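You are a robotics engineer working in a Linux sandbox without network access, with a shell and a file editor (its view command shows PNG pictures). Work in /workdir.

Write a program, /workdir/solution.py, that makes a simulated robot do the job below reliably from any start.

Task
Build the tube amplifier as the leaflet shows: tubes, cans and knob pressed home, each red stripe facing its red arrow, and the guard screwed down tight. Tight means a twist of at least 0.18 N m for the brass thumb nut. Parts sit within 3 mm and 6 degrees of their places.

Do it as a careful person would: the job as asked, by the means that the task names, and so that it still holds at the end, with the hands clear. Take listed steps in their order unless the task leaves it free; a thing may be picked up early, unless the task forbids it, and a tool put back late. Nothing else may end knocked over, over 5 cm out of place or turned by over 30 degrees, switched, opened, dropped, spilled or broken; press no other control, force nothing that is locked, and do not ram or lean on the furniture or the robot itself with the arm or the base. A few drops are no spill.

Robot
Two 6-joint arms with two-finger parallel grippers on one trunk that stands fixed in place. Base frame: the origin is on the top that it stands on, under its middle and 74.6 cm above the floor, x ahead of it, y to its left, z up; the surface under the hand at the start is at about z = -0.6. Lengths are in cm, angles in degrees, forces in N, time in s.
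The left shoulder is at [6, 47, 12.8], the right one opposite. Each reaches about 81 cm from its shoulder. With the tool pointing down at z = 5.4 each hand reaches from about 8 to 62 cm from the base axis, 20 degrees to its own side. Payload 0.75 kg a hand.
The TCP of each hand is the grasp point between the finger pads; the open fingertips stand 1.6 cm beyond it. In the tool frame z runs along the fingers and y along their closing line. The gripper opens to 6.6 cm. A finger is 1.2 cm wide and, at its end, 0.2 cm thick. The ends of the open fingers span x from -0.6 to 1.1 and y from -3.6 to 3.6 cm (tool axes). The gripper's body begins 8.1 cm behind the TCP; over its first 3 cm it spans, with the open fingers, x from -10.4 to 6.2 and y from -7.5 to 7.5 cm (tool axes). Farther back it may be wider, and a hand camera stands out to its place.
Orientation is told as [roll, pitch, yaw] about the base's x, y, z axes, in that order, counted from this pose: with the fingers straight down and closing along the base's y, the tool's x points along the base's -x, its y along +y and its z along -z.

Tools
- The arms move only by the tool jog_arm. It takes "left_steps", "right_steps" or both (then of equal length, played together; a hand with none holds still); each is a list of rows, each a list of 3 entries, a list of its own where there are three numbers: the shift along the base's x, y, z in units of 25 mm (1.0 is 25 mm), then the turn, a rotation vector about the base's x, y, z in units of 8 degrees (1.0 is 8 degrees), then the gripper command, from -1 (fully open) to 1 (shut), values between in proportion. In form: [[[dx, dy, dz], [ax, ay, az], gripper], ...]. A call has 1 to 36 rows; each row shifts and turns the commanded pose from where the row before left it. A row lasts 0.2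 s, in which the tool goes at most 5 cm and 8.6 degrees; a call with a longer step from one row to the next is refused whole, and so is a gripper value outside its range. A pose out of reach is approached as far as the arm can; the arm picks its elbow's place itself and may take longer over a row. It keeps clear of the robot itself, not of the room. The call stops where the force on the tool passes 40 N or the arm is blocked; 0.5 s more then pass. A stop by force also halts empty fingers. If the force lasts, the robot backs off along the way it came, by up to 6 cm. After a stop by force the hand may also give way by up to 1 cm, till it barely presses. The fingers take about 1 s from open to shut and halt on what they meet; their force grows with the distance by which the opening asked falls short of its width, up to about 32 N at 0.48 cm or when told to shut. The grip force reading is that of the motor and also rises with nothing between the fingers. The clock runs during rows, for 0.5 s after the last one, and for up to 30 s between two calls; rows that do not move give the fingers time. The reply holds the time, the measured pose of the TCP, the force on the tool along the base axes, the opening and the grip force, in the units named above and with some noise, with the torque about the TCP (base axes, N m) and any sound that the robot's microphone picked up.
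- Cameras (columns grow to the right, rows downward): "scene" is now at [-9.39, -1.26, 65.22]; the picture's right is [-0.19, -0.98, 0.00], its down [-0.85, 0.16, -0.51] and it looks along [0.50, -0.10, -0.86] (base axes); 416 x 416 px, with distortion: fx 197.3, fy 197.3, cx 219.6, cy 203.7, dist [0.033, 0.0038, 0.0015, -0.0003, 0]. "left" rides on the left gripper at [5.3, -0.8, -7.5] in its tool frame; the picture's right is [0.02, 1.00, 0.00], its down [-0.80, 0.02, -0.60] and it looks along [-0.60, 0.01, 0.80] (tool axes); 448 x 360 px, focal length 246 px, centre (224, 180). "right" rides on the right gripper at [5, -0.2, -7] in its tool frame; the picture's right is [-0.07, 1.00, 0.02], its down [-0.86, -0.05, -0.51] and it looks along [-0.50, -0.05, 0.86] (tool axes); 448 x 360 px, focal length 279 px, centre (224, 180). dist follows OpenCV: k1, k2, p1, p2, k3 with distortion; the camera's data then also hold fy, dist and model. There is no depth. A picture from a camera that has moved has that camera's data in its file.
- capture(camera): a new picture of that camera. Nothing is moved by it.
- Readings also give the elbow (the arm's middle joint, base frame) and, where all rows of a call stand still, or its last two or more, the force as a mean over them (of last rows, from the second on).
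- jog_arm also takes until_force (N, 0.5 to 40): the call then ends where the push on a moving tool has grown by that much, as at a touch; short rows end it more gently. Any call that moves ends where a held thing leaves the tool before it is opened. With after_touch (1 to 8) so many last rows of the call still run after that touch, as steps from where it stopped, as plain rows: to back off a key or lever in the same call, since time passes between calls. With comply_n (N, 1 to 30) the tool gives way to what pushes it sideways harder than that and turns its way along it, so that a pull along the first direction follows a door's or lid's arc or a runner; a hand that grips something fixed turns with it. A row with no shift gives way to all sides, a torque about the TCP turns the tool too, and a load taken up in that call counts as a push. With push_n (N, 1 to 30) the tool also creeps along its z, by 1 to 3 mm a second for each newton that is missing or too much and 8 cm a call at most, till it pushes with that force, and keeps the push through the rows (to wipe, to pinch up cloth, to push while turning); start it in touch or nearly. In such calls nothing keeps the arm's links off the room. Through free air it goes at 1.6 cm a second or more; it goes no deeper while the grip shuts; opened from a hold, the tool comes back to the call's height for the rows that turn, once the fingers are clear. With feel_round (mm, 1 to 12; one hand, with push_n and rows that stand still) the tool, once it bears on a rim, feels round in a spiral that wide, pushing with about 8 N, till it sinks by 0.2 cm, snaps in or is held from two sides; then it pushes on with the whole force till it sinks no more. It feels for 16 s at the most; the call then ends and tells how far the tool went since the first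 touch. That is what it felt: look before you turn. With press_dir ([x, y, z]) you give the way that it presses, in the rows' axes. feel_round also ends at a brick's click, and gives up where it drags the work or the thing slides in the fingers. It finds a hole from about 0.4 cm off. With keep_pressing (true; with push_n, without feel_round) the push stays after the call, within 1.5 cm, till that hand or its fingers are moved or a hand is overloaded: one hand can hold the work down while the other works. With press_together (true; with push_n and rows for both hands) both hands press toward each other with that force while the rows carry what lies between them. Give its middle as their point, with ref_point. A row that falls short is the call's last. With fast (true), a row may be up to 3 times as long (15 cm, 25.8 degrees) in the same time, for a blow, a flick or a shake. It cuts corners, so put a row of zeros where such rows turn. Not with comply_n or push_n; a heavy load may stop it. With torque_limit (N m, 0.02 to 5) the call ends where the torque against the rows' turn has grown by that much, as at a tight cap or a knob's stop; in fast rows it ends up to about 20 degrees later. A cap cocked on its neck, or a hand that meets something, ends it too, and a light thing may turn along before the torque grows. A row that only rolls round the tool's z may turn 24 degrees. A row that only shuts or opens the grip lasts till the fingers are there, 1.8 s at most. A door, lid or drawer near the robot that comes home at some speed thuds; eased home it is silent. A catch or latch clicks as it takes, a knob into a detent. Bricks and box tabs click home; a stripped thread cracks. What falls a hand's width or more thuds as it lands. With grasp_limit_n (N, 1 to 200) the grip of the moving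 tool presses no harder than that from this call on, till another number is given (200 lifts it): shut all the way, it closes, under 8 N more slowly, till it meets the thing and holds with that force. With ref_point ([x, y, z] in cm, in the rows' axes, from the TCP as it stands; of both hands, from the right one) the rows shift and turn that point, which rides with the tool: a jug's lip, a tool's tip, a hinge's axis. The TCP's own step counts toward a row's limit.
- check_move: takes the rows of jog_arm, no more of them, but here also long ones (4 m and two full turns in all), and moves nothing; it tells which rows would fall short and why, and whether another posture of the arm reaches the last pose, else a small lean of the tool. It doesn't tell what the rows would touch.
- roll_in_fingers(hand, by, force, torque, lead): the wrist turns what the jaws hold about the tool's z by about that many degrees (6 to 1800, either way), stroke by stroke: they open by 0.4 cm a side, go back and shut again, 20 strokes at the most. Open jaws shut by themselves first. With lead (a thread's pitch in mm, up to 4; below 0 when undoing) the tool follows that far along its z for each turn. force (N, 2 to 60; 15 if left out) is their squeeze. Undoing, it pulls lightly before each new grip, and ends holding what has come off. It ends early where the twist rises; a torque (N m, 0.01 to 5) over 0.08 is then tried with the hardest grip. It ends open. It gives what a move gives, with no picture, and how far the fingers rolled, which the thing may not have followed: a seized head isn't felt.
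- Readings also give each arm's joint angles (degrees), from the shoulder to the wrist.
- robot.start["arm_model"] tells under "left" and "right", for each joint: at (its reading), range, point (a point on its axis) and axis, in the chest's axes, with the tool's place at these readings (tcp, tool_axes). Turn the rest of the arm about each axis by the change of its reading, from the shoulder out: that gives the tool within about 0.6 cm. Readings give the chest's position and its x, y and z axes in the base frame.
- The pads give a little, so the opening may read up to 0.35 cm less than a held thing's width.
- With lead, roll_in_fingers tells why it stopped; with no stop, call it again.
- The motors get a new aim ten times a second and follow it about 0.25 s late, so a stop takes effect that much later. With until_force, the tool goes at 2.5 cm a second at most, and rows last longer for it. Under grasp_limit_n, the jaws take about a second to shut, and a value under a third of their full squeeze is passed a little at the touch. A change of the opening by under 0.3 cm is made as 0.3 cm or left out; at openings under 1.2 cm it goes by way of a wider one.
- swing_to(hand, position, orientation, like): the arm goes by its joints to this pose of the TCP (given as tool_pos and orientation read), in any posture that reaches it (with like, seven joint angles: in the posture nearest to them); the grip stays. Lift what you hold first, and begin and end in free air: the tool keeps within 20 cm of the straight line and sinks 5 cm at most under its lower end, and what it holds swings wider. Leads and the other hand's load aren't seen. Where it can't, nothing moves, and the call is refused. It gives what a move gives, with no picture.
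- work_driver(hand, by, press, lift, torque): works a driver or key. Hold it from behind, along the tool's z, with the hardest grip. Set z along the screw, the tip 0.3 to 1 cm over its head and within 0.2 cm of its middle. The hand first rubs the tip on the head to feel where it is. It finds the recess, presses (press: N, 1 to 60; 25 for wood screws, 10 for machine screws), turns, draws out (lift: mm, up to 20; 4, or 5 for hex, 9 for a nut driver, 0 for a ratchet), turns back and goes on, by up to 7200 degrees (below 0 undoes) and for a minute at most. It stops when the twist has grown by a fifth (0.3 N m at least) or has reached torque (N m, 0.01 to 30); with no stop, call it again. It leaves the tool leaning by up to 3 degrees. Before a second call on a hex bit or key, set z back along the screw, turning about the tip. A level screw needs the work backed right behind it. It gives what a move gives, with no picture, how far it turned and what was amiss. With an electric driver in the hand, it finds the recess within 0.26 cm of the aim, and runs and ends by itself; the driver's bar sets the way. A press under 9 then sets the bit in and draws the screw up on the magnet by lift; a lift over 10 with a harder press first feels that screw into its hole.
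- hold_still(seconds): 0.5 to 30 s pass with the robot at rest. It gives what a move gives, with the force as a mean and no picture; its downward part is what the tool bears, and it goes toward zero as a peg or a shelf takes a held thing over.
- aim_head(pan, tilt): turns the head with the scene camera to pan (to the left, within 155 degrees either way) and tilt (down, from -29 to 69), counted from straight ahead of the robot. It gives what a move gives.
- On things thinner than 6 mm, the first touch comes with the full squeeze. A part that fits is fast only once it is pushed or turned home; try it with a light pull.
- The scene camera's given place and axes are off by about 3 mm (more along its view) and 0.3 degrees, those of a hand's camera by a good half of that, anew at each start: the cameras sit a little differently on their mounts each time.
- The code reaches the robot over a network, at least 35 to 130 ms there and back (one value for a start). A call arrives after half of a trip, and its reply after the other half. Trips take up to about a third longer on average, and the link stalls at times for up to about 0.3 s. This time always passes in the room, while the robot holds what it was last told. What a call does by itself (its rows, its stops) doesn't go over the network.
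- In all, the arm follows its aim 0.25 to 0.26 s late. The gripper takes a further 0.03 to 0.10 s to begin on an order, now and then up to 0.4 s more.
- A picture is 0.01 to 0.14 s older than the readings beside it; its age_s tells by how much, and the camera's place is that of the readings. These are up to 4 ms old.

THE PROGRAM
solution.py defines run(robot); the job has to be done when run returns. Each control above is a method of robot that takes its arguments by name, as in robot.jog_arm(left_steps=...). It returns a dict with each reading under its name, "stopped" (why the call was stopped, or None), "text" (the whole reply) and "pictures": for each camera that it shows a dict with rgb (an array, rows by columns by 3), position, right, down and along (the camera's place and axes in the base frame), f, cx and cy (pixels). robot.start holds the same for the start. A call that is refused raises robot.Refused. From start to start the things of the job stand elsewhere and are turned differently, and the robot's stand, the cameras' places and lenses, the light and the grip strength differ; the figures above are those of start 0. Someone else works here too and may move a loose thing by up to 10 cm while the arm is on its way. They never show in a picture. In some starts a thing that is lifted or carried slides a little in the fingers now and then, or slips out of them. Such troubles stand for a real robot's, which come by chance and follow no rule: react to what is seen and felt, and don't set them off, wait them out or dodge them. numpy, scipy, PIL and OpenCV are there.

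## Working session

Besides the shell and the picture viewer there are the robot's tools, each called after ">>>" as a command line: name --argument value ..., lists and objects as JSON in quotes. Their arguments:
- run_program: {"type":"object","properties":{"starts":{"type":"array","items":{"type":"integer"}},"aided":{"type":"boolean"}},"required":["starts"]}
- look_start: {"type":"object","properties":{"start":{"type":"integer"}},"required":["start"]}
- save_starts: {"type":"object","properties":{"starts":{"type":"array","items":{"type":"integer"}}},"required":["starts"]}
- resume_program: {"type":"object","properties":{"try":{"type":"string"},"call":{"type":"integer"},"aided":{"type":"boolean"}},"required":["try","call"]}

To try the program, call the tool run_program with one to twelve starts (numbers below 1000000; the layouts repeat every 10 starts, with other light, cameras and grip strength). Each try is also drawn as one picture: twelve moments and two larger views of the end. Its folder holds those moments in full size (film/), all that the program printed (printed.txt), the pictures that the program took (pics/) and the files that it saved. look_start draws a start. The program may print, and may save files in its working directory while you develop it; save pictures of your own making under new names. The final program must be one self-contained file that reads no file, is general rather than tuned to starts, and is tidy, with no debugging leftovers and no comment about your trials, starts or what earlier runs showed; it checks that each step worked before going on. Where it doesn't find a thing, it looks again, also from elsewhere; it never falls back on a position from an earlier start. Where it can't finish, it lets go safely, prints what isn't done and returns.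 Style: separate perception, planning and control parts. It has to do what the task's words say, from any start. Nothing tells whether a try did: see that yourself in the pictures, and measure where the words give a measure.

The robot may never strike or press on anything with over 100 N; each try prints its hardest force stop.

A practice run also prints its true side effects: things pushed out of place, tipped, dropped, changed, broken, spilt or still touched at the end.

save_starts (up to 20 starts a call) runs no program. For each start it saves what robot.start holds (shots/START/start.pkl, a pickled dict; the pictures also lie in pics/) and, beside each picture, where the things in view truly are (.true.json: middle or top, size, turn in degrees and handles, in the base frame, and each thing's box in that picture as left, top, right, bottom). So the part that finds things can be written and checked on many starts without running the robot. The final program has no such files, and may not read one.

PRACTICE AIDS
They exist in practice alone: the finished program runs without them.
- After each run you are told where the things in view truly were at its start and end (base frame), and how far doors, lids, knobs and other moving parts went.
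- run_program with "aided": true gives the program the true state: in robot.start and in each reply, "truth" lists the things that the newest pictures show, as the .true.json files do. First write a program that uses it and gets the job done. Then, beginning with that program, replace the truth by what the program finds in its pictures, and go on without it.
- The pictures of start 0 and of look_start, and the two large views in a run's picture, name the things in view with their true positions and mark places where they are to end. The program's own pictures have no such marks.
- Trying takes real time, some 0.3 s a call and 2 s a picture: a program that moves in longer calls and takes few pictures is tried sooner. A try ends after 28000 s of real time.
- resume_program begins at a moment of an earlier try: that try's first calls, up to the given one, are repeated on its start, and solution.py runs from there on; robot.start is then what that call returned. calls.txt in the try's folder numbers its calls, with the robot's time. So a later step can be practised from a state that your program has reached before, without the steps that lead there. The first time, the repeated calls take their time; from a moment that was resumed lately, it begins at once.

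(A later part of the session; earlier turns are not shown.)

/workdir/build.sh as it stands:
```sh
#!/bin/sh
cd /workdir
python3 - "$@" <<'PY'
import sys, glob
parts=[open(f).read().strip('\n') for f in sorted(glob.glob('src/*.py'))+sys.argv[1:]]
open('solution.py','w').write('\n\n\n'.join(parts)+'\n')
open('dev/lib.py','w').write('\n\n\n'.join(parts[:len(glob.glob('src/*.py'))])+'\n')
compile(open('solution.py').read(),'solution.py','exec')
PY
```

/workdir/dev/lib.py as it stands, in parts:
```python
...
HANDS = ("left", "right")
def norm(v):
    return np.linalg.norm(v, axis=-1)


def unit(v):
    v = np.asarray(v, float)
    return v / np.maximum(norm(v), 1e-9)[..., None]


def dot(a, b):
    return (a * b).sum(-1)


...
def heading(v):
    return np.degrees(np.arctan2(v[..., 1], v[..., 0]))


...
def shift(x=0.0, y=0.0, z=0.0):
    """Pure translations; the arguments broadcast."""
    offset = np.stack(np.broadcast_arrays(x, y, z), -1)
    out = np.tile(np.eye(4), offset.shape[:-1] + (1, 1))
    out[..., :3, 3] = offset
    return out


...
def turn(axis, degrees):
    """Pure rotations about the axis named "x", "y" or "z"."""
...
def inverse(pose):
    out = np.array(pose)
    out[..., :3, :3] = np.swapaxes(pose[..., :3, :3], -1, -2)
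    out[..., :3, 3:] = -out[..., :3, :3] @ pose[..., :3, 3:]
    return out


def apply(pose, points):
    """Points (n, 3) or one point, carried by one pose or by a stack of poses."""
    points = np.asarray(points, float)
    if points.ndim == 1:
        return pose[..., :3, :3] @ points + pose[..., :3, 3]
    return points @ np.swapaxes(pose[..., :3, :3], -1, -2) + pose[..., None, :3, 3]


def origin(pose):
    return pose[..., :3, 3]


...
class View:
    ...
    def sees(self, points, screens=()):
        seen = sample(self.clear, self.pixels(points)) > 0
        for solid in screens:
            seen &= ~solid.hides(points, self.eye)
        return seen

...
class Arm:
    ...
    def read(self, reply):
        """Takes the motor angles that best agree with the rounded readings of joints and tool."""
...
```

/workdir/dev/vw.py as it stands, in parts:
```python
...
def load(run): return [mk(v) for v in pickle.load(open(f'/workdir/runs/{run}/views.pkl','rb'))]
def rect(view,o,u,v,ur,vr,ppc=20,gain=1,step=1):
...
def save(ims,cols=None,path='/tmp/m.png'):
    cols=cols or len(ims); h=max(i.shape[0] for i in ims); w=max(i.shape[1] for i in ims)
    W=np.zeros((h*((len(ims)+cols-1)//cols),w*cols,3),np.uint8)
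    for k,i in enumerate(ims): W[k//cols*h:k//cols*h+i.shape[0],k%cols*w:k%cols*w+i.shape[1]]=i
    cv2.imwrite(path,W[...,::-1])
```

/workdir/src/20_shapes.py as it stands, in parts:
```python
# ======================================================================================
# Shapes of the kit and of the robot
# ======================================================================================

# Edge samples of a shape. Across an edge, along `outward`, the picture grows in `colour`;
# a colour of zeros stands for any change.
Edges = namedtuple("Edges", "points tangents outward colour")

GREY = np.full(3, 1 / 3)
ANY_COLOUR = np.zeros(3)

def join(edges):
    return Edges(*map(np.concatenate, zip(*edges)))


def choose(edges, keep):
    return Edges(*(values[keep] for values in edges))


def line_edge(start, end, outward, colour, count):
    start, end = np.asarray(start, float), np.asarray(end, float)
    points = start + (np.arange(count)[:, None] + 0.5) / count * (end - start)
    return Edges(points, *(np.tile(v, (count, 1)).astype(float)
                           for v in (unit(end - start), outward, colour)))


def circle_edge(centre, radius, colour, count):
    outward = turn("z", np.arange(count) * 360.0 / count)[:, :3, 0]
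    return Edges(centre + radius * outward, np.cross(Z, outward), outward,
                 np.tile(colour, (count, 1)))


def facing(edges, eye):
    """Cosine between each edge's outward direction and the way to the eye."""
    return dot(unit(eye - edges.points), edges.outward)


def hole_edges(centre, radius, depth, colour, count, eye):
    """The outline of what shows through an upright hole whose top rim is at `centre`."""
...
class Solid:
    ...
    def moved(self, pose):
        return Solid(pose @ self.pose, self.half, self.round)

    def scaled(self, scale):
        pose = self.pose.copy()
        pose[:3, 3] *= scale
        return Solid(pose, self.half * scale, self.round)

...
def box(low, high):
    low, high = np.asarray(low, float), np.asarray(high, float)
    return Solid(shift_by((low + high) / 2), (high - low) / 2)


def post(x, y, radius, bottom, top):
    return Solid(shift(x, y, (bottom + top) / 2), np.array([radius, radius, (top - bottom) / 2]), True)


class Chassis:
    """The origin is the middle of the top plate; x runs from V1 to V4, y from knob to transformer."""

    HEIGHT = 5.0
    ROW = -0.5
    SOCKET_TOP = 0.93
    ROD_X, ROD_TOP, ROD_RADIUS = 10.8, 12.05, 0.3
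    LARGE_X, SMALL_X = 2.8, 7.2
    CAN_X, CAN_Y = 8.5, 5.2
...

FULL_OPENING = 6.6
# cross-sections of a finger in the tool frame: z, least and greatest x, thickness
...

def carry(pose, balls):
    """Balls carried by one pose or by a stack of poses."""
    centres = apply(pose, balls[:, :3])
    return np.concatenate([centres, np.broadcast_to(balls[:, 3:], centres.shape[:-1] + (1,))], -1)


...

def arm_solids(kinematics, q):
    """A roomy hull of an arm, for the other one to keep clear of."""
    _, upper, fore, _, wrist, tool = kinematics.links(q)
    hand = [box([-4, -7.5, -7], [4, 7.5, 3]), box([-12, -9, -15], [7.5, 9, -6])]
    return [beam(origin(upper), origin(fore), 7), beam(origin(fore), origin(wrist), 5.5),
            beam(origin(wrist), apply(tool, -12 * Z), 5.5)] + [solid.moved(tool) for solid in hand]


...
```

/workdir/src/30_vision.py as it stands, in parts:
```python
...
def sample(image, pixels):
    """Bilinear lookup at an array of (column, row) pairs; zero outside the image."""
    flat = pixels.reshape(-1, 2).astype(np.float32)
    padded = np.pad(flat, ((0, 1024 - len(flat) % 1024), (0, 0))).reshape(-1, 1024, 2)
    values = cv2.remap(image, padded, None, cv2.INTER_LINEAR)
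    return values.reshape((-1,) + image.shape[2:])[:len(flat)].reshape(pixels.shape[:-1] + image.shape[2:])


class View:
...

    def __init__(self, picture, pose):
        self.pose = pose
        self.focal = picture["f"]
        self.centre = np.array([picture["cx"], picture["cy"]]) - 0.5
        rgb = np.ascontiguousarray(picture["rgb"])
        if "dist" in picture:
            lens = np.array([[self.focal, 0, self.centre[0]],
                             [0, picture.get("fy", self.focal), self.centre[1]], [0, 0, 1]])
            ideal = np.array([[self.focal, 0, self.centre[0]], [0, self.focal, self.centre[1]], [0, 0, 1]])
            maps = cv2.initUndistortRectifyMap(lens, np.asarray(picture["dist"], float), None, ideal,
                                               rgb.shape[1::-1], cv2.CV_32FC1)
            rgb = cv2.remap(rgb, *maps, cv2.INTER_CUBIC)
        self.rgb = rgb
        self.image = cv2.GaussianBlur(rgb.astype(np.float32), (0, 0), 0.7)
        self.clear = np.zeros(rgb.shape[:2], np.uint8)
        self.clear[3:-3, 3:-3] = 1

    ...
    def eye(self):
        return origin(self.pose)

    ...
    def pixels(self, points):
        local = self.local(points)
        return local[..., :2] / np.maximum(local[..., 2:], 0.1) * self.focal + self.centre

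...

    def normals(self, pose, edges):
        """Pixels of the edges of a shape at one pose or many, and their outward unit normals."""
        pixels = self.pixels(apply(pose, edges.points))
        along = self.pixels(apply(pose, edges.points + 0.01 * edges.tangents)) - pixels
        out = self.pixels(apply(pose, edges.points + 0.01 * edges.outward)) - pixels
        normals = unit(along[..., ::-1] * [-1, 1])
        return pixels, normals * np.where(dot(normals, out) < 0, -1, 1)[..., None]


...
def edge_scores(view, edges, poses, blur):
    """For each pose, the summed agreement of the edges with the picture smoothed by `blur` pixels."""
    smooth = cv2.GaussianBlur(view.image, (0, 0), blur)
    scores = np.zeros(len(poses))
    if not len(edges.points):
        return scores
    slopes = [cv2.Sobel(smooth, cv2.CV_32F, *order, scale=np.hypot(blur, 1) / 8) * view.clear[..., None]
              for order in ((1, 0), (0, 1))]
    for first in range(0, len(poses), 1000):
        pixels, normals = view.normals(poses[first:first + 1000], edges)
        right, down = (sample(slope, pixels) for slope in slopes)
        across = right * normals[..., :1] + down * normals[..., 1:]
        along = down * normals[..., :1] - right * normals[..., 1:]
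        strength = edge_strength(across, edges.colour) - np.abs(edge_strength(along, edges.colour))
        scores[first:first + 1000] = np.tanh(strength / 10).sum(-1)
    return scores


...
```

View /tmp/m.png

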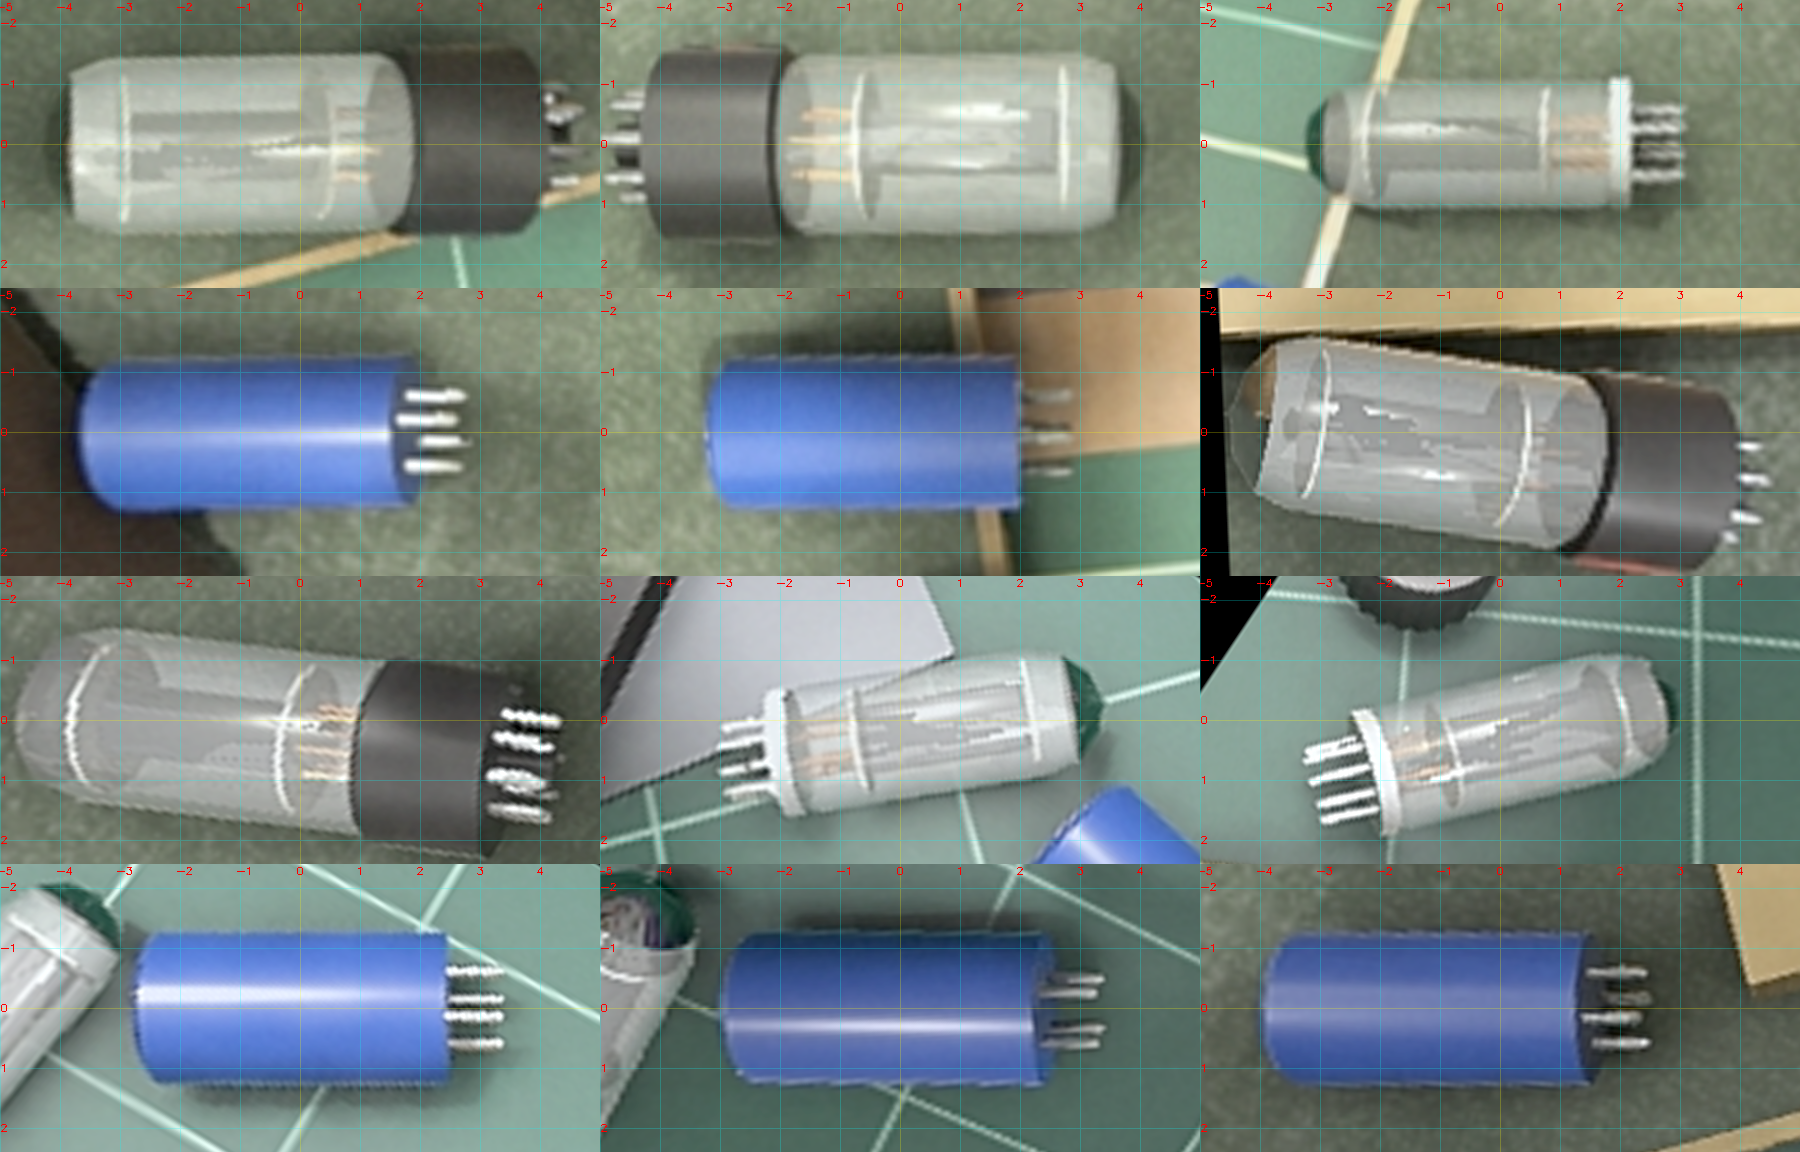

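```bash
cd /workdir/dev; grep -A2 "^scale" ../runs/008_start6/log.txt; cat > g5.py <<'E'
from vw import *
ims=[]
V=load('008_start3'); E=V[-1].info; s=E['s']; B=E['B']
tr=V[0].info['truth']; g=[t for t in tr if t['name']=='tube guard'][0]
G=shift(*g['centre'][:2],g['foot_top_z'][1])@turn('z',g['yaw'])
def best(P,pts,n,tags=('survey','close','cal')):
    sc=[(v.sees(apply(P,pts*s)).mean()-0.004*norm(v.eye-origin(P)),k) for k,v in enumerate(V) if v.info['tag'] in tags]
    return [V[k] for _,k in sorted(sc)[::-1][:n]]
for v in best(G,np.array([[x,y,0] for x in np.linspace(-12,12,9) for y in(-2,2)]),2,('survey','close')):
    print(apply(inverse(G),v.eye)); ims.append(rect(v,origin(G),G[:3,0]*s,-G[:3,1]*s,(-13,13),(-4,4),ppc=36))
a=np.vstack(ims); ims=[]
R=B@shift(-28*s,-6*s,1.4*s)
for v in best(R,np.array([[x,y,0] for x in np.linspace(-10,10,9) for y in(-7,0,7)]),1,('survey','close')):
    print(apply(inverse(R),v.eye)); ims.append(rect(v,origin(R),R[:3,0]*s,-R[:3,1]*s,(-14,12),(-8,11),ppc=30))
save([a,ims[0]],2)
E
python3 g5.py; cp /tmp/m.png /tmp/m1.png; cat > g6.py <<'E'
from vw import *
ims=[]
for run in ('008_start3','008_start6'):
    V=load(run)
    ims+=[v.rgb[::-1,::-1][110:] for v in V if v.info['tag']=='close' and 'pillar' in v.info['name']]
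for run in ('008_start3','008_start6'):
    V=load(run)
    ims+=[v.rgb[::-1,::-1][110:] for v in V if v.info['tag']=='leaflet']
save(ims,4)
E
python3 g6.py
```

```text
scale 0.9672681294435327 0.9597560975609757 chassis err [ 0.21  0.19 -0.26  0.    0.   -0.59] misfit [0.48 0.52 0.32 0.38 0.51 0.45] 98.6
left [ 0.78 -0.06 -0.17 -1.25 -1.52  0.96] [0.   0.01 0.12 0.37 0.29 0.  ] [-0.01  0.23  0.12  0.   -0.1  -0.08]
right [ 0.34  0.34  0.05 -2.41 -0.09 -1.53] [ 0.   -0.    0.08  0.11  0.24  0.  ] [-0.09 -0.16  0.17 -0.01  0.08  0.05]
[-7.16  4.54 31.1 ]
[-21.97  -1.76  30.96]
[-2.39 -4.31 31.42]
```

View /tmp/m1.png

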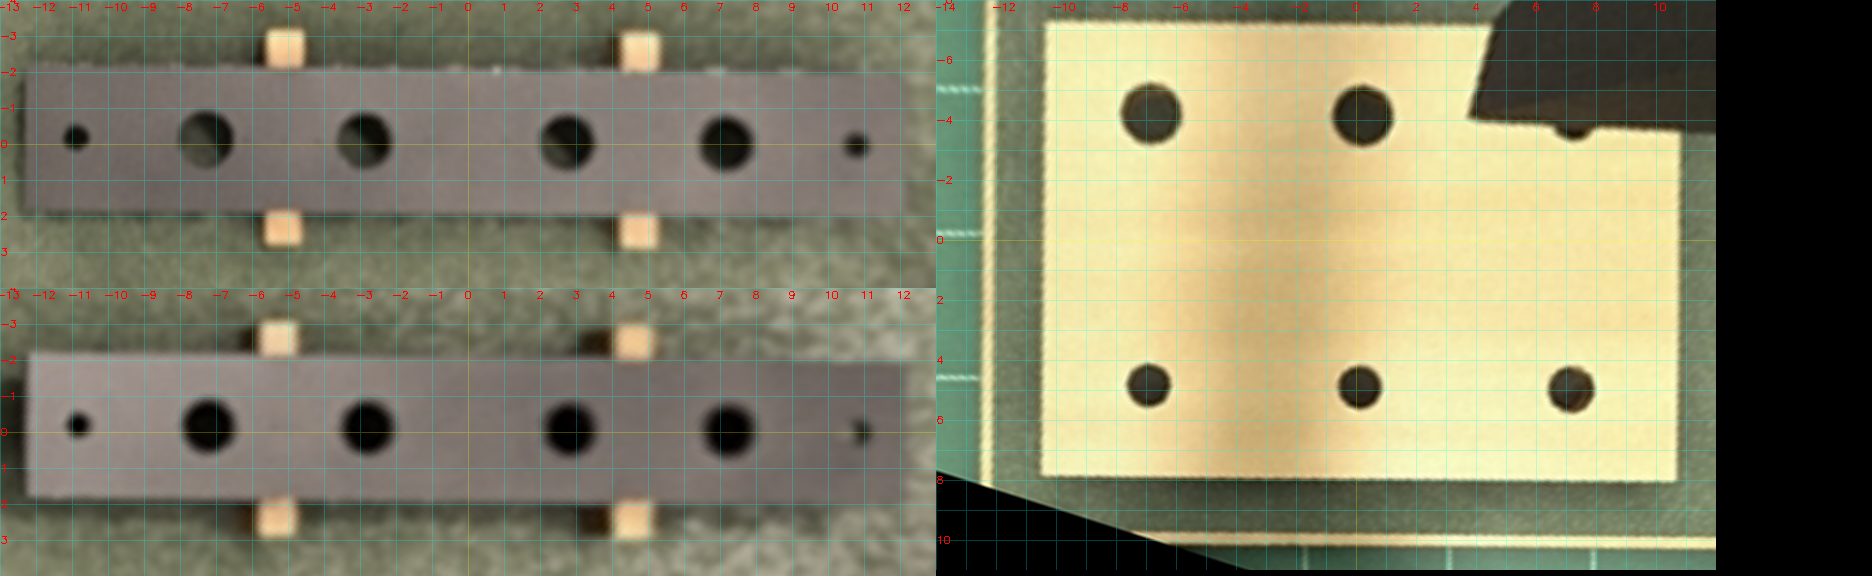

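View /tmp/m.png

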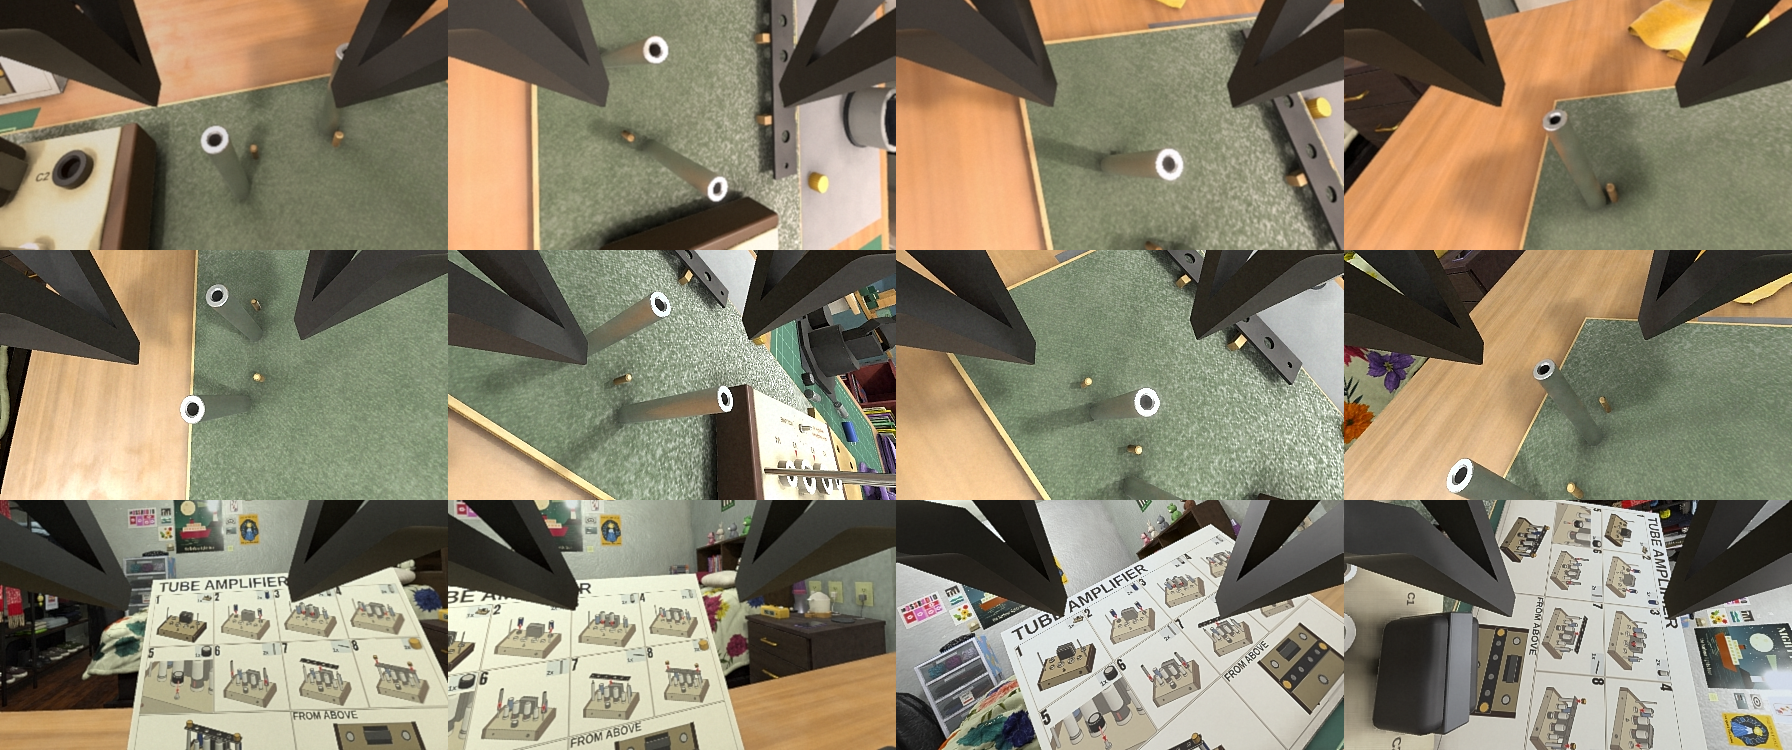

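```bash
cd /workdir; python3 - <<'E'
s=open('src/20_shapes.py').read()
i=s.index('class Chassis:'); j=s.index('FULL_OPENING = 6.6')
head,robot=s[:i],s[j:]
head=head.replace('''# Shapes of the kit and of the robot''','''# Models: edges and solids''')
head=head.replace('''# Edge samples of a shape. Across an edge, along `outward`, the picture grows in `colour`;
# a colour of zeros stands for any change.''','''# Edge samples of a shape. Across an edge, along `outward`, the picture grows in `colour`, which
# weighs red, green, blue and chroma; a colour of zeros stands for any change.''')
head=head.replace('''GREY = np.full(3, 1 / 3)
ANY_COLOUR = np.zeros(3)''','''ANY_COLOUR = np.zeros(4)
BRIGHT = np.array([0.33, 0.33, 0.33, 0.0])
PALE = np.array([0.22, 0.22, 0.22, -1.0])
WHITE = np.array([0.45, 0.45, 0.45, -1.0])
BLACK = np.array([-0.3, -0.3, -0.3, -0.6])
COLOURLESS = np.array([0.0, 0.0, 0.0, -1.4])
BLUE = np.array([-0.45, -0.3, 0.7, 0.0])
RED = np.array([0.7, -0.6, -0.2, 0.0])
YELLOW = np.array([0.55, 0.2, -0.7, 0.0])''')
k=robot.index('def carry'); l=robot.index('def arm_solids')
head=head.rstrip('\n')+'\n\n\n'+robot[k:l].rstrip('\n')+'\n'
open('src/20_shapes.py','w').write(head)
open('src/22_robot.py','w').write('''# ======================================================================================
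# Models: the robot
# ======================================================================================

'''+robot[:k]+robot[l:])
E
cat > src/24_kit.py <<'E'
# ======================================================================================
# Models: the kit at its nominal size
# ======================================================================================

def patch(xs, ys, z, rgb):
    """Rows of x, y, z and the colour expected there."""
    return np.array([[x, y, z, *rgb] for x in xs for y in ys], float)


def outline(half_x, half_y, centre, colour, spacing):
    """The edges of a level rectangle."""
    return join([line_edge(centre + out * a - along * (b - 0.3), centre + out * a + along * (b - 0.3), out, colour,
                           max(int(2 * b / spacing), 6))
                 for out, along, a, b in ((X, Y, half_x, half_y), (-X, Y, half_x, half_y),
                                          (Y, X, half_y, half_x), (-Y, X, half_y, half_x))])


FELT_RGB = (85, 100, 70)


class Chassis:
    """The origin is the middle of the top plate; x runs from V1 to V4, y from knob to transformer."""

    HEIGHT = 5.0
    ROW = -0.5
    SOCKET_TOP = 0.93
    ROD_X, ROD_TOP, ROD_RADIUS = 10.8, 12.05, 0.3
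    LARGE_X, SMALL_X = 2.8, 7.2
    CAN_X, CAN_Y = 8.5, 5.2
    KNOB_Y, SHAFT_TOP = -6.0, 1.4
    PATCHES = np.concatenate([
        patch(np.linspace(-10.5, 10.5, 8), [-7.5, -4.5], 0, (215, 205, 170)),
        patch([-10.6, -6.0, 6.0, 10.6], [2.2, 7.6], 0, (215, 205, 170)),
        patch([-2.7, -0.9, 0.9, 2.7], [3.5, 5.2, 6.9], 5.5, (70, 70, 70)),
        patch([-CAN_X, CAN_X], [CAN_Y], 0.7, (70, 70, 70)),
        patch([-12.5, 12.5], np.linspace(-7.5, 7.5, 5), 0, (85, 60, 45)),
        patch(np.linspace(-10, 10, 6), [-12, 12], -2.5, FELT_RGB)])

    def edges(self, eye):
        edges = []
        for side in (-1, 1):
            edges.append(line_edge([side * 11.47, -8, -0.1], [side * 11.47, 8, -0.1], side * X, -BRIGHT, 24))
            rim = line_edge([-11, side * 8.49, -0.12], [11, side * 8.49, -0.12], side * Y, -BRIGHT, 32)
            edges.append(choose(rim, facing(rim, eye) < -0.02))
            for x, outer, inner in ((self.LARGE_X, 1.69, 0.99), (self.SMALL_X, 1.19, 0.69)):
                edges.append(circle_edge([side * x, self.ROW, self.SOCKET_TOP], outer, [0, 0, -1, 0], 20))
                edges.append(hole_edges([side * x, self.ROW, 0.86], inner, 0.09, BRIGHT, 20, eye))
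            for height, sense in ((0.9, -1), (0.0, 1)):
                ring = circle_edge([side * self.CAN_X, self.CAN_Y, height], 1.33, BRIGHT, 28)
                edges.append(choose(ring, sense * facing(ring, eye) > 0))
            x, green = side * self.LARGE_X, [0, 1, 0, 0]
            edges += [line_edge([x + lean * 0.06, -2.36, 0], [x + lean * 0.28, -2.96, 0], [lean, 0.4, 0], green, 3)
                      for lean in (-1, 1)]
            edges.append(line_edge([x - 0.2, -3.1, 0], [x + 0.2, -3.1, 0], -Y, green, 3))
        return join(edges)

    def body(self):
        return box([-12.9, -8.7, -self.HEIGHT], [12.9, 8.7, 0])

    def transformer(self):
        return [box([-3.7, 2.7, 0], [3.7, 7.7, 5.9]), box([-4.1, 4.0, 0], [4.1, 6.4, 6.4])]

    def rods(self):
        return [post(side * self.ROD_X, self.ROW, self.ROD_RADIUS, 0, self.ROD_TOP) for side in (-1, 1)]

    def screens(self):
        return self.transformer() + self.rods()

    def solids(self):
        sockets = [post(side * x, y, radius, 0, self.SOCKET_TOP) for side in (-1, 1) for x, y, radius in (
            (self.LARGE_X, self.ROW, 1.7), (self.SMALL_X, self.ROW, 1.2), (self.CAN_X, self.CAN_Y, 1.35))]
        shaft = post(0, self.KNOB_Y, 0.3, 0, self.SHAFT_TOP)
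        return [self.body(), shaft] + sockets + self.transformer() + self.rods()


class Board:
    """The origin is the middle of the felt; x runs from the rack to the guard's sleepers."""

    THICKNESS = 1.0
    RACK = np.array([-28.0, -6.3, 2.0])
    # x and y from the rack's middle, radius
    HOLES = ((-7, 4.5, 1.0), (0, 4.5, 1.0), (7, 4.5, 0.75), (-7, -4.5, 0.7), (0, -4.5, 0.7), (7, -4.5, 0.75))
    PATCHES = np.concatenate([
        patch(RACK[0] + np.linspace(-9.5, 9.5, 6), RACK[1] + np.array([-6.5, -2, 2, 6.5]), 2, (225, 195, 130)),
        patch(RACK[0] + np.linspace(-9.5, 9.5, 6), [4, 12], 0, FELT_RGB),
        patch([-15.5], [-14, -10, -6, -2], 0, FELT_RGB),
        patch([20, 26, 32, 39], [-5, 5, 14.5], 0, FELT_RGB),
        patch([-10, -4, 2, 8], [-14.5], 0, FELT_RGB)])

    def edges(self, eye):
        rack = outline(10.5, 7.5, self.RACK, -BRIGHT, 0.7)
        holes = [circle_edge(self.RACK + [x, y, 0], radius, BRIGHT, 16) for x, y, radius in self.HOLES]
        return join([choose(rack, facing(rack, eye) < 0), outline(40.6, 16.1, np.zeros(3), BRIGHT, 1.5), *holes])

    def screens(self):
        return [box(self.RACK - [10.2, 7.2, 2], self.RACK + [10.2, 7.2, -0.3])]

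    def levels(self):
        """Table, felt, rack and sleepers: what things may lie on."""
        return [box([-150, -150, -20], [150, 150, -self.THICKNESS]), box([-41, -16.5, -1], [41, 16.5, 0]),
                box(self.RACK - [10.5, 7.5, 2], self.RACK + [10.5, 7.5, 0]),
                *(box([x - 0.5, -14.1, 0], [x + 0.5, -8.1, 1.4]) for x in (21.0, 31.0))]

    def leaflet(self):
        return box([-80, 0, -2], [80, 30, 31]).moved(shift(y=19) @ turn("x", -20))

    def solids(self):
        return self.levels() + [post(x, 9, 0.3, 0, 2) for x in (22.0, 29.5)] + [self.leaflet()]


class Spindle:
    """A part that is round about its z axis, with the origin in the face on which it is seated.

    `profile` lists height, radius, and the colour by which the surface from the entry before
    up to there stands out (None for a mirror).
    """

    def __init__(self, name, profile, mark, pins=None, bore=None, keyed=False):
        self.name, self.profile, self.keyed = name, profile, keyed
        self.mark = mark
        self.pins = pins
        self.bore = bore
        self.length = max(z for z, _, _ in profile)
        self.radius = max(r for _, r, _ in profile)
        self.bottom = -pins.length if pins else 0.0

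    def edges(self, eye):
        edges, faces = [], []
        bearing, distance = heading(eye), max(norm(eye[:2]), 1e-6)
        around = turn("z", bearing + np.arange(7.5, 360, 15))[:, :3, 0]
        for (z0, r0, _), (z1, r1, colour) in zip(self.profile, self.profile[1:]):
            radial, axial = unit([z1 - z0, r0 - r1])
            faces.append((radial * around + axial * Z, colour))
            cosine = (radial * r0 + axial * (z0 - eye[2])) / max(radial * distance, 1e-6)
            if colour is not None and abs(cosine) < 1 and z1 - z0 > 0.25:
                for out in turn("z", bearing + np.degrees(np.arccos(cosine)) * np.array([-1, 1]))[:, :3, 0]:
                    count = int(np.ceil((z1 - z0) * distance / norm(eye) / 0.3))
                    edges.append(line_edge(r0 * out + z0 * Z, r1 * out + z1 * Z, out, -colour, count))
        for (z, r, _), (below, lower), (above, upper) in zip(self.profile[1:], faces, faces[1:]):
            points = r * around + z * Z
            first, second = (dot(unit(eye - points), normals) for normals in (below, above))
            change = (0 if upper is None else upper) - (0 if lower is None else lower)
            for shown, outward, colour in (((first > 0.1) & (second <= 0.1), below + above, lower),
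                                           ((first <= 0.1) & (second > 0.1), below + above, upper),
                                           ((first > 0.1) & (second > 0.1) & np.any(change), below - above, change)):
                if colour is not None and shown.any():
                    edges.append(choose(Edges(points, np.cross(Z, around), outward,
                                              np.tile(-colour, (len(points), 1))), shown))
        return join(edges)

    def screens(self):
        return [post(0, 0, min(r0, r1) - 0.22, z0 + 0.2, z1 - 0.2)
                for (z0, r0, _), (z1, r1, _) in zip(self.profile, self.profile[1:]) if z1 - z0 > 1]

    def solids(self):
        pins = [post(0, 0, self.pins.radius, self.bottom, 0)] if self.pins else []
        return [post(0, 0, self.radius, 0, self.length)] + pins

    def attitudes(self):
        """For each way of resting on level ground, the poses with the mark above the origin."""
        lying = turn("z", np.arange(0, 360, 12)) @ shift(-self.mark.height, 0, self.radius) @ turn("y", 90)
        return {"lying": lying, "upright": np.eye(4)[None], "inverted": (shift(z=self.length) @ turn("y", 180))[None]}


class Guard:
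    """The bar over the tubes. The origin is the middle of its lower face; x runs along it."""

    name = "guard"
    HALF_LENGTH, HALF_WIDTH, THICKNESS = 12.2, 2.0, 0.5
    HOLES = [(side * x, radius) for side in (-1, 1)
             for x, radius in ((Chassis.LARGE_X, 0.78), (Chassis.SMALL_X, 0.78), (Chassis.ROD_X, 0.37))]

    def __init__(self, mark):
        self.mark = mark

    def edges(self, eye):
        top, bottom = (outline(self.HALF_LENGTH, self.HALF_WIDTH, z * Z, ANY_COLOUR, 0.5) for z in (self.THICKNESS, 0))
        holes = [circle_edge([x, 0, self.THICKNESS], radius, ANY_COLOUR, 12) for x, radius in self.HOLES]
        return join([choose(top, facing(top, eye) < 0.05), choose(bottom, facing(bottom, eye) >= 0.05), *holes])

    def screens(self):
        return []

    def solids(self):
        return [box([-self.HALF_LENGTH, -self.HALF_WIDTH, 0], [self.HALF_LENGTH, self.HALF_WIDTH, self.THICKNESS])]

    def attitudes(self):
        return {"upright": shift(z=1.0) @ turn("z", np.arange(0, 180, 4))}


# A mark is the blob by which a part is first noticed: its height on the axis, radius and colour.
Mark = namedtuple("Mark", "height radius colour")
Pins = namedtuple("Pins", "length radius")
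Bore = namedtuple("Bore", "depth radius")

CHASSIS, BOARD = Chassis(), Board()
CAN = Spindle("can", [(0, 0, None), (0, 1.25, BLACK), (4.85, 1.25, BLUE), (5.05, 1.05, BLUE), (5.05, 0, None)],
              Mark(2.5, 1.25, BLUE), pins=Pins(0.9, 0.65))
LARGE_TUBE = Spindle("large tube", [(0, 0, None), (0, 1.6, BLACK), (2.1, 1.6, BLACK), (2.2, 1.47, BLACK),
                                    (7.1, 1.47, PALE), (7.7, 1.15, PALE), (8.2, 0, None)],
                     Mark(4.9, 1.47, PALE), pins=Pins(0.9, 0.9), keyed=True)
SMALL_TUBE = Spindle("small tube", [(0, 0, None), (0, 1.06, WHITE), (0.35, 1.04, WHITE), (4.4, 1.02, PALE),
                                    (5.1, 0.8, PALE), (5.5, 0, None)],
                     Mark(2.5, 1.03, PALE), pins=Pins(0.9, 0.6))
KNOB = Spindle("knob", [(0, 0, None), (0, 1.5, BLACK), (1.65, 1.5, BLACK), (1.8, 1.38, None), (1.8, 1.05, None),
                        (1.8, 0, BRIGHT)],
               Mark(1.8, 1.05, PALE), bore=Bore(1.2, 0.35))
PILLAR = Spindle("pillar", [(0, 0, None), (0, 0.72, ANY_COLOUR), (10.4, 0.72, ANY_COLOUR), (10.4, 0.4, BRIGHT),
                            (10.4, 0, None)],
                 Mark(10.4, 0.72, PALE), bore=Bore(10.4, 0.38))
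NUT = Spindle("thumb nut", [(0, 0, None), (0, 1.3, YELLOW), (1.6, 1.3, YELLOW), (1.6, 0, 0.6 * YELLOW + 0.8 * BRIGHT)],
              Mark(1.5, 1.3, 0.6 * YELLOW + 0.8 * BRIGHT), bore=Bore(1.2, 0.35))
GUARD = Guard(Mark(0.5, 2.0, COLOURLESS))
E
python3 - <<'E'
p='/workdir/src/30_vision.py'; s=open(p).read()
s=s.replace("def __init__(self, picture, pose):","def __init__(self, picture, pose, gains=1.0):")
s=s.replace('''        self.image = cv2.GaussianBlur(rgb.astype(np.float32), (0, 0), 0.7)
''','''        smooth = cv2.GaussianBlur((rgb * gains).astype(np.float32), (0, 0), 0.7)
        self.image = np.dstack([smooth, np.ptp(smooth, axis=2)])
        self.known_slopes = {}
''')
s=s.replace('''    def normals(self, pose, edges):''','''    def slopes(self, blur):
        """How the picture, smoothed by `blur` pixels, changes to the right and downward."""
        if blur not in self.known_slopes:
            smooth = cv2.GaussianBlur(self.image, (0, 0), blur)
            self.known_slopes = {blur: [cv2.Sobel(smooth, cv2.CV_32F, *order, scale=np.hypot(blur, 1) / 8)
                                        * self.clear[..., None] for order in ((1, 0), (0, 1))]}
        return self.known_slopes[blur]

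    def normals(self, pose, edges):''')
s=s.replace('''    smooth = cv2.GaussianBlur(view.image, (0, 0), blur)
    scores''','''    scores''')
s=s.replace('''    slopes = [cv2.Sobel(smooth, cv2.CV_32F, *order, scale=np.hypot(blur, 1) / 8) * view.clear[..., None]
              for order in ((1, 0), (0, 1))]
    for first''','''    for first''').replace("for slope in slopes)","for slope in view.slopes(blur))")
open(p,'w').write(s)
E
./build.sh; cd dev; cat > g7.py <<'E'
from vw import *
for run in ('008_start3','008_start6'):
    V=load(run); E=V[-1].info; s=E['s']
    for h in HANDS:
        out=[]
        for v in V:
            if v.info['tag']=='cal' and v.info['hand']==h:
                P=apply(v.info['fit'],CHASSIS.PATCHES[:24,:3]*s); ok=v.sees(P,[x.scaled(s).moved(v.info['fit']) for x in CHASSIS.screens()])
                c=np.median(sample(v.image,v.pixels(P[ok])),0)
                P=apply(v.info['fit'],patch(np.linspace(-3,3,7),[4.5,5.2,6],6.3,())*s); t=np.median(sample(v.image,v.pixels(P)),0)
                print(run,h,c[:3].round(),c[:3]/c[1],t[:3].round(),t[:3]/t[1])
E
python3 g7.py
```

```text
008_start3 left [232. 237. 194.] [0.98 1.   0.82] [101. 103.  95.] [0.98 1.   0.92]
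008_start3 left [229. 238. 199.] [0.96 1.   0.84] [88. 88. 77.] [1.   1.   0.87]
008_start3 left [222. 230. 194.] [0.97 1.   0.84] [94. 94. 87.] [1.   1.   0.93]
008_start3 left [232. 240. 201.] [0.97 1.   0.84] [80. 80. 73.] [0.99 1.   0.91]
008_start3 left [241. 250. 209.] [0.97 1.   0.84] [95. 94. 81.] [1.01 1.   0.86]
008_start3 left [224. 233. 199.] [0.96 1.   0.85] [133. 137. 127.] [0.97 1.   0.93]
008_start3 left [237. 245. 206.] [0.96 1.   0.84] [84. 87. 79.] [0.97 1.   0.91]
008_start3 right [255. 250. 228.] [1.02 1.   0.91] [143. 136. 131.] [1.05 1.   0.96]
008_start3 right [240. 230. 211.] [1.04 1.   0.92] [137. 130. 124.] [1.05 1.   0.96]
008_start3 right [235. 226. 208.] [1.04 1.   0.92] [122. 116. 110.] [1.06 1.   0.96]
008_start3 right [252. 242. 224.] [1.04 1.   0.93] [165. 158. 154.] [1.04 1.   0.98]
008_start3 right [255. 253. 235.] [1.01 1.   0.93] [178. 170. 167.] [1.05 1.   0.98]
008_start3 right [255. 254. 244.] [1.   1.   0.96] [159. 152. 149.] [1.05 1.   0.98]
008_start3 right [249. 240. 221.] [1.04 1.   0.92] [136. 129. 124.] [1.05 1.   0.96]
008_start6 left [234. 234. 211.] [1.  1.  0.9] [108. 109. 111.] [0.99 1.   1.01]
008_start6 left [233. 235. 214.] [0.99 1.   0.91] [116. 116. 118.] [1.   1.   1.02]
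008_start6 left [214. 215. 195.] [0.99 1.   0.9 ] [72. 72. 72.] [1. 1. 1.]
008_start6 left [227. 228. 207.] [0.99 1.   0.91] [159. 160. 162.] [0.99 1.   1.01]
008_start6 left [237. 240. 217.] [0.99 1.   0.9 ] [81. 81. 80.] [1.   1.   0.99]
008_start6 left [231. 233. 212.] [0.99 1.   0.91] [110. 112. 113.] [0.99 1.   1.01]
008_start6 left [229. 233. 213.] [0.99 1.   0.92] [127. 128. 129.] [1.   1.   1.01]
008_start6 right [236. 246. 236.] [0.96 1.   0.96] [134. 136. 134.] [0.98 1.   0.98]
008_start6 right [253. 254. 248.] [1.   1.   0.98] [141. 144. 143.] [0.98 1.   0.99]
008_start6 right [230. 239. 220.] [0.96 1.   0.92] [123. 125. 123.] [0.98 1.   0.98]
008_start6 right [254. 254. 252.] [1. 1. 1.] [127. 130. 129.] [0.98 1.   0.99]
008_start6 right [236. 246. 230.] [0.96 1.   0.94] [149. 154. 155.] [0.97 1.   1.01]
008_start6 right [235. 246. 230.] [0.96 1.   0.94] [165. 170. 170.] [0.97 1.   1.  ]
008_start6 right [235. 246. 230.] [0.96 1.   0.94] [125. 127. 127.] [0.98 1.   0.99]
```

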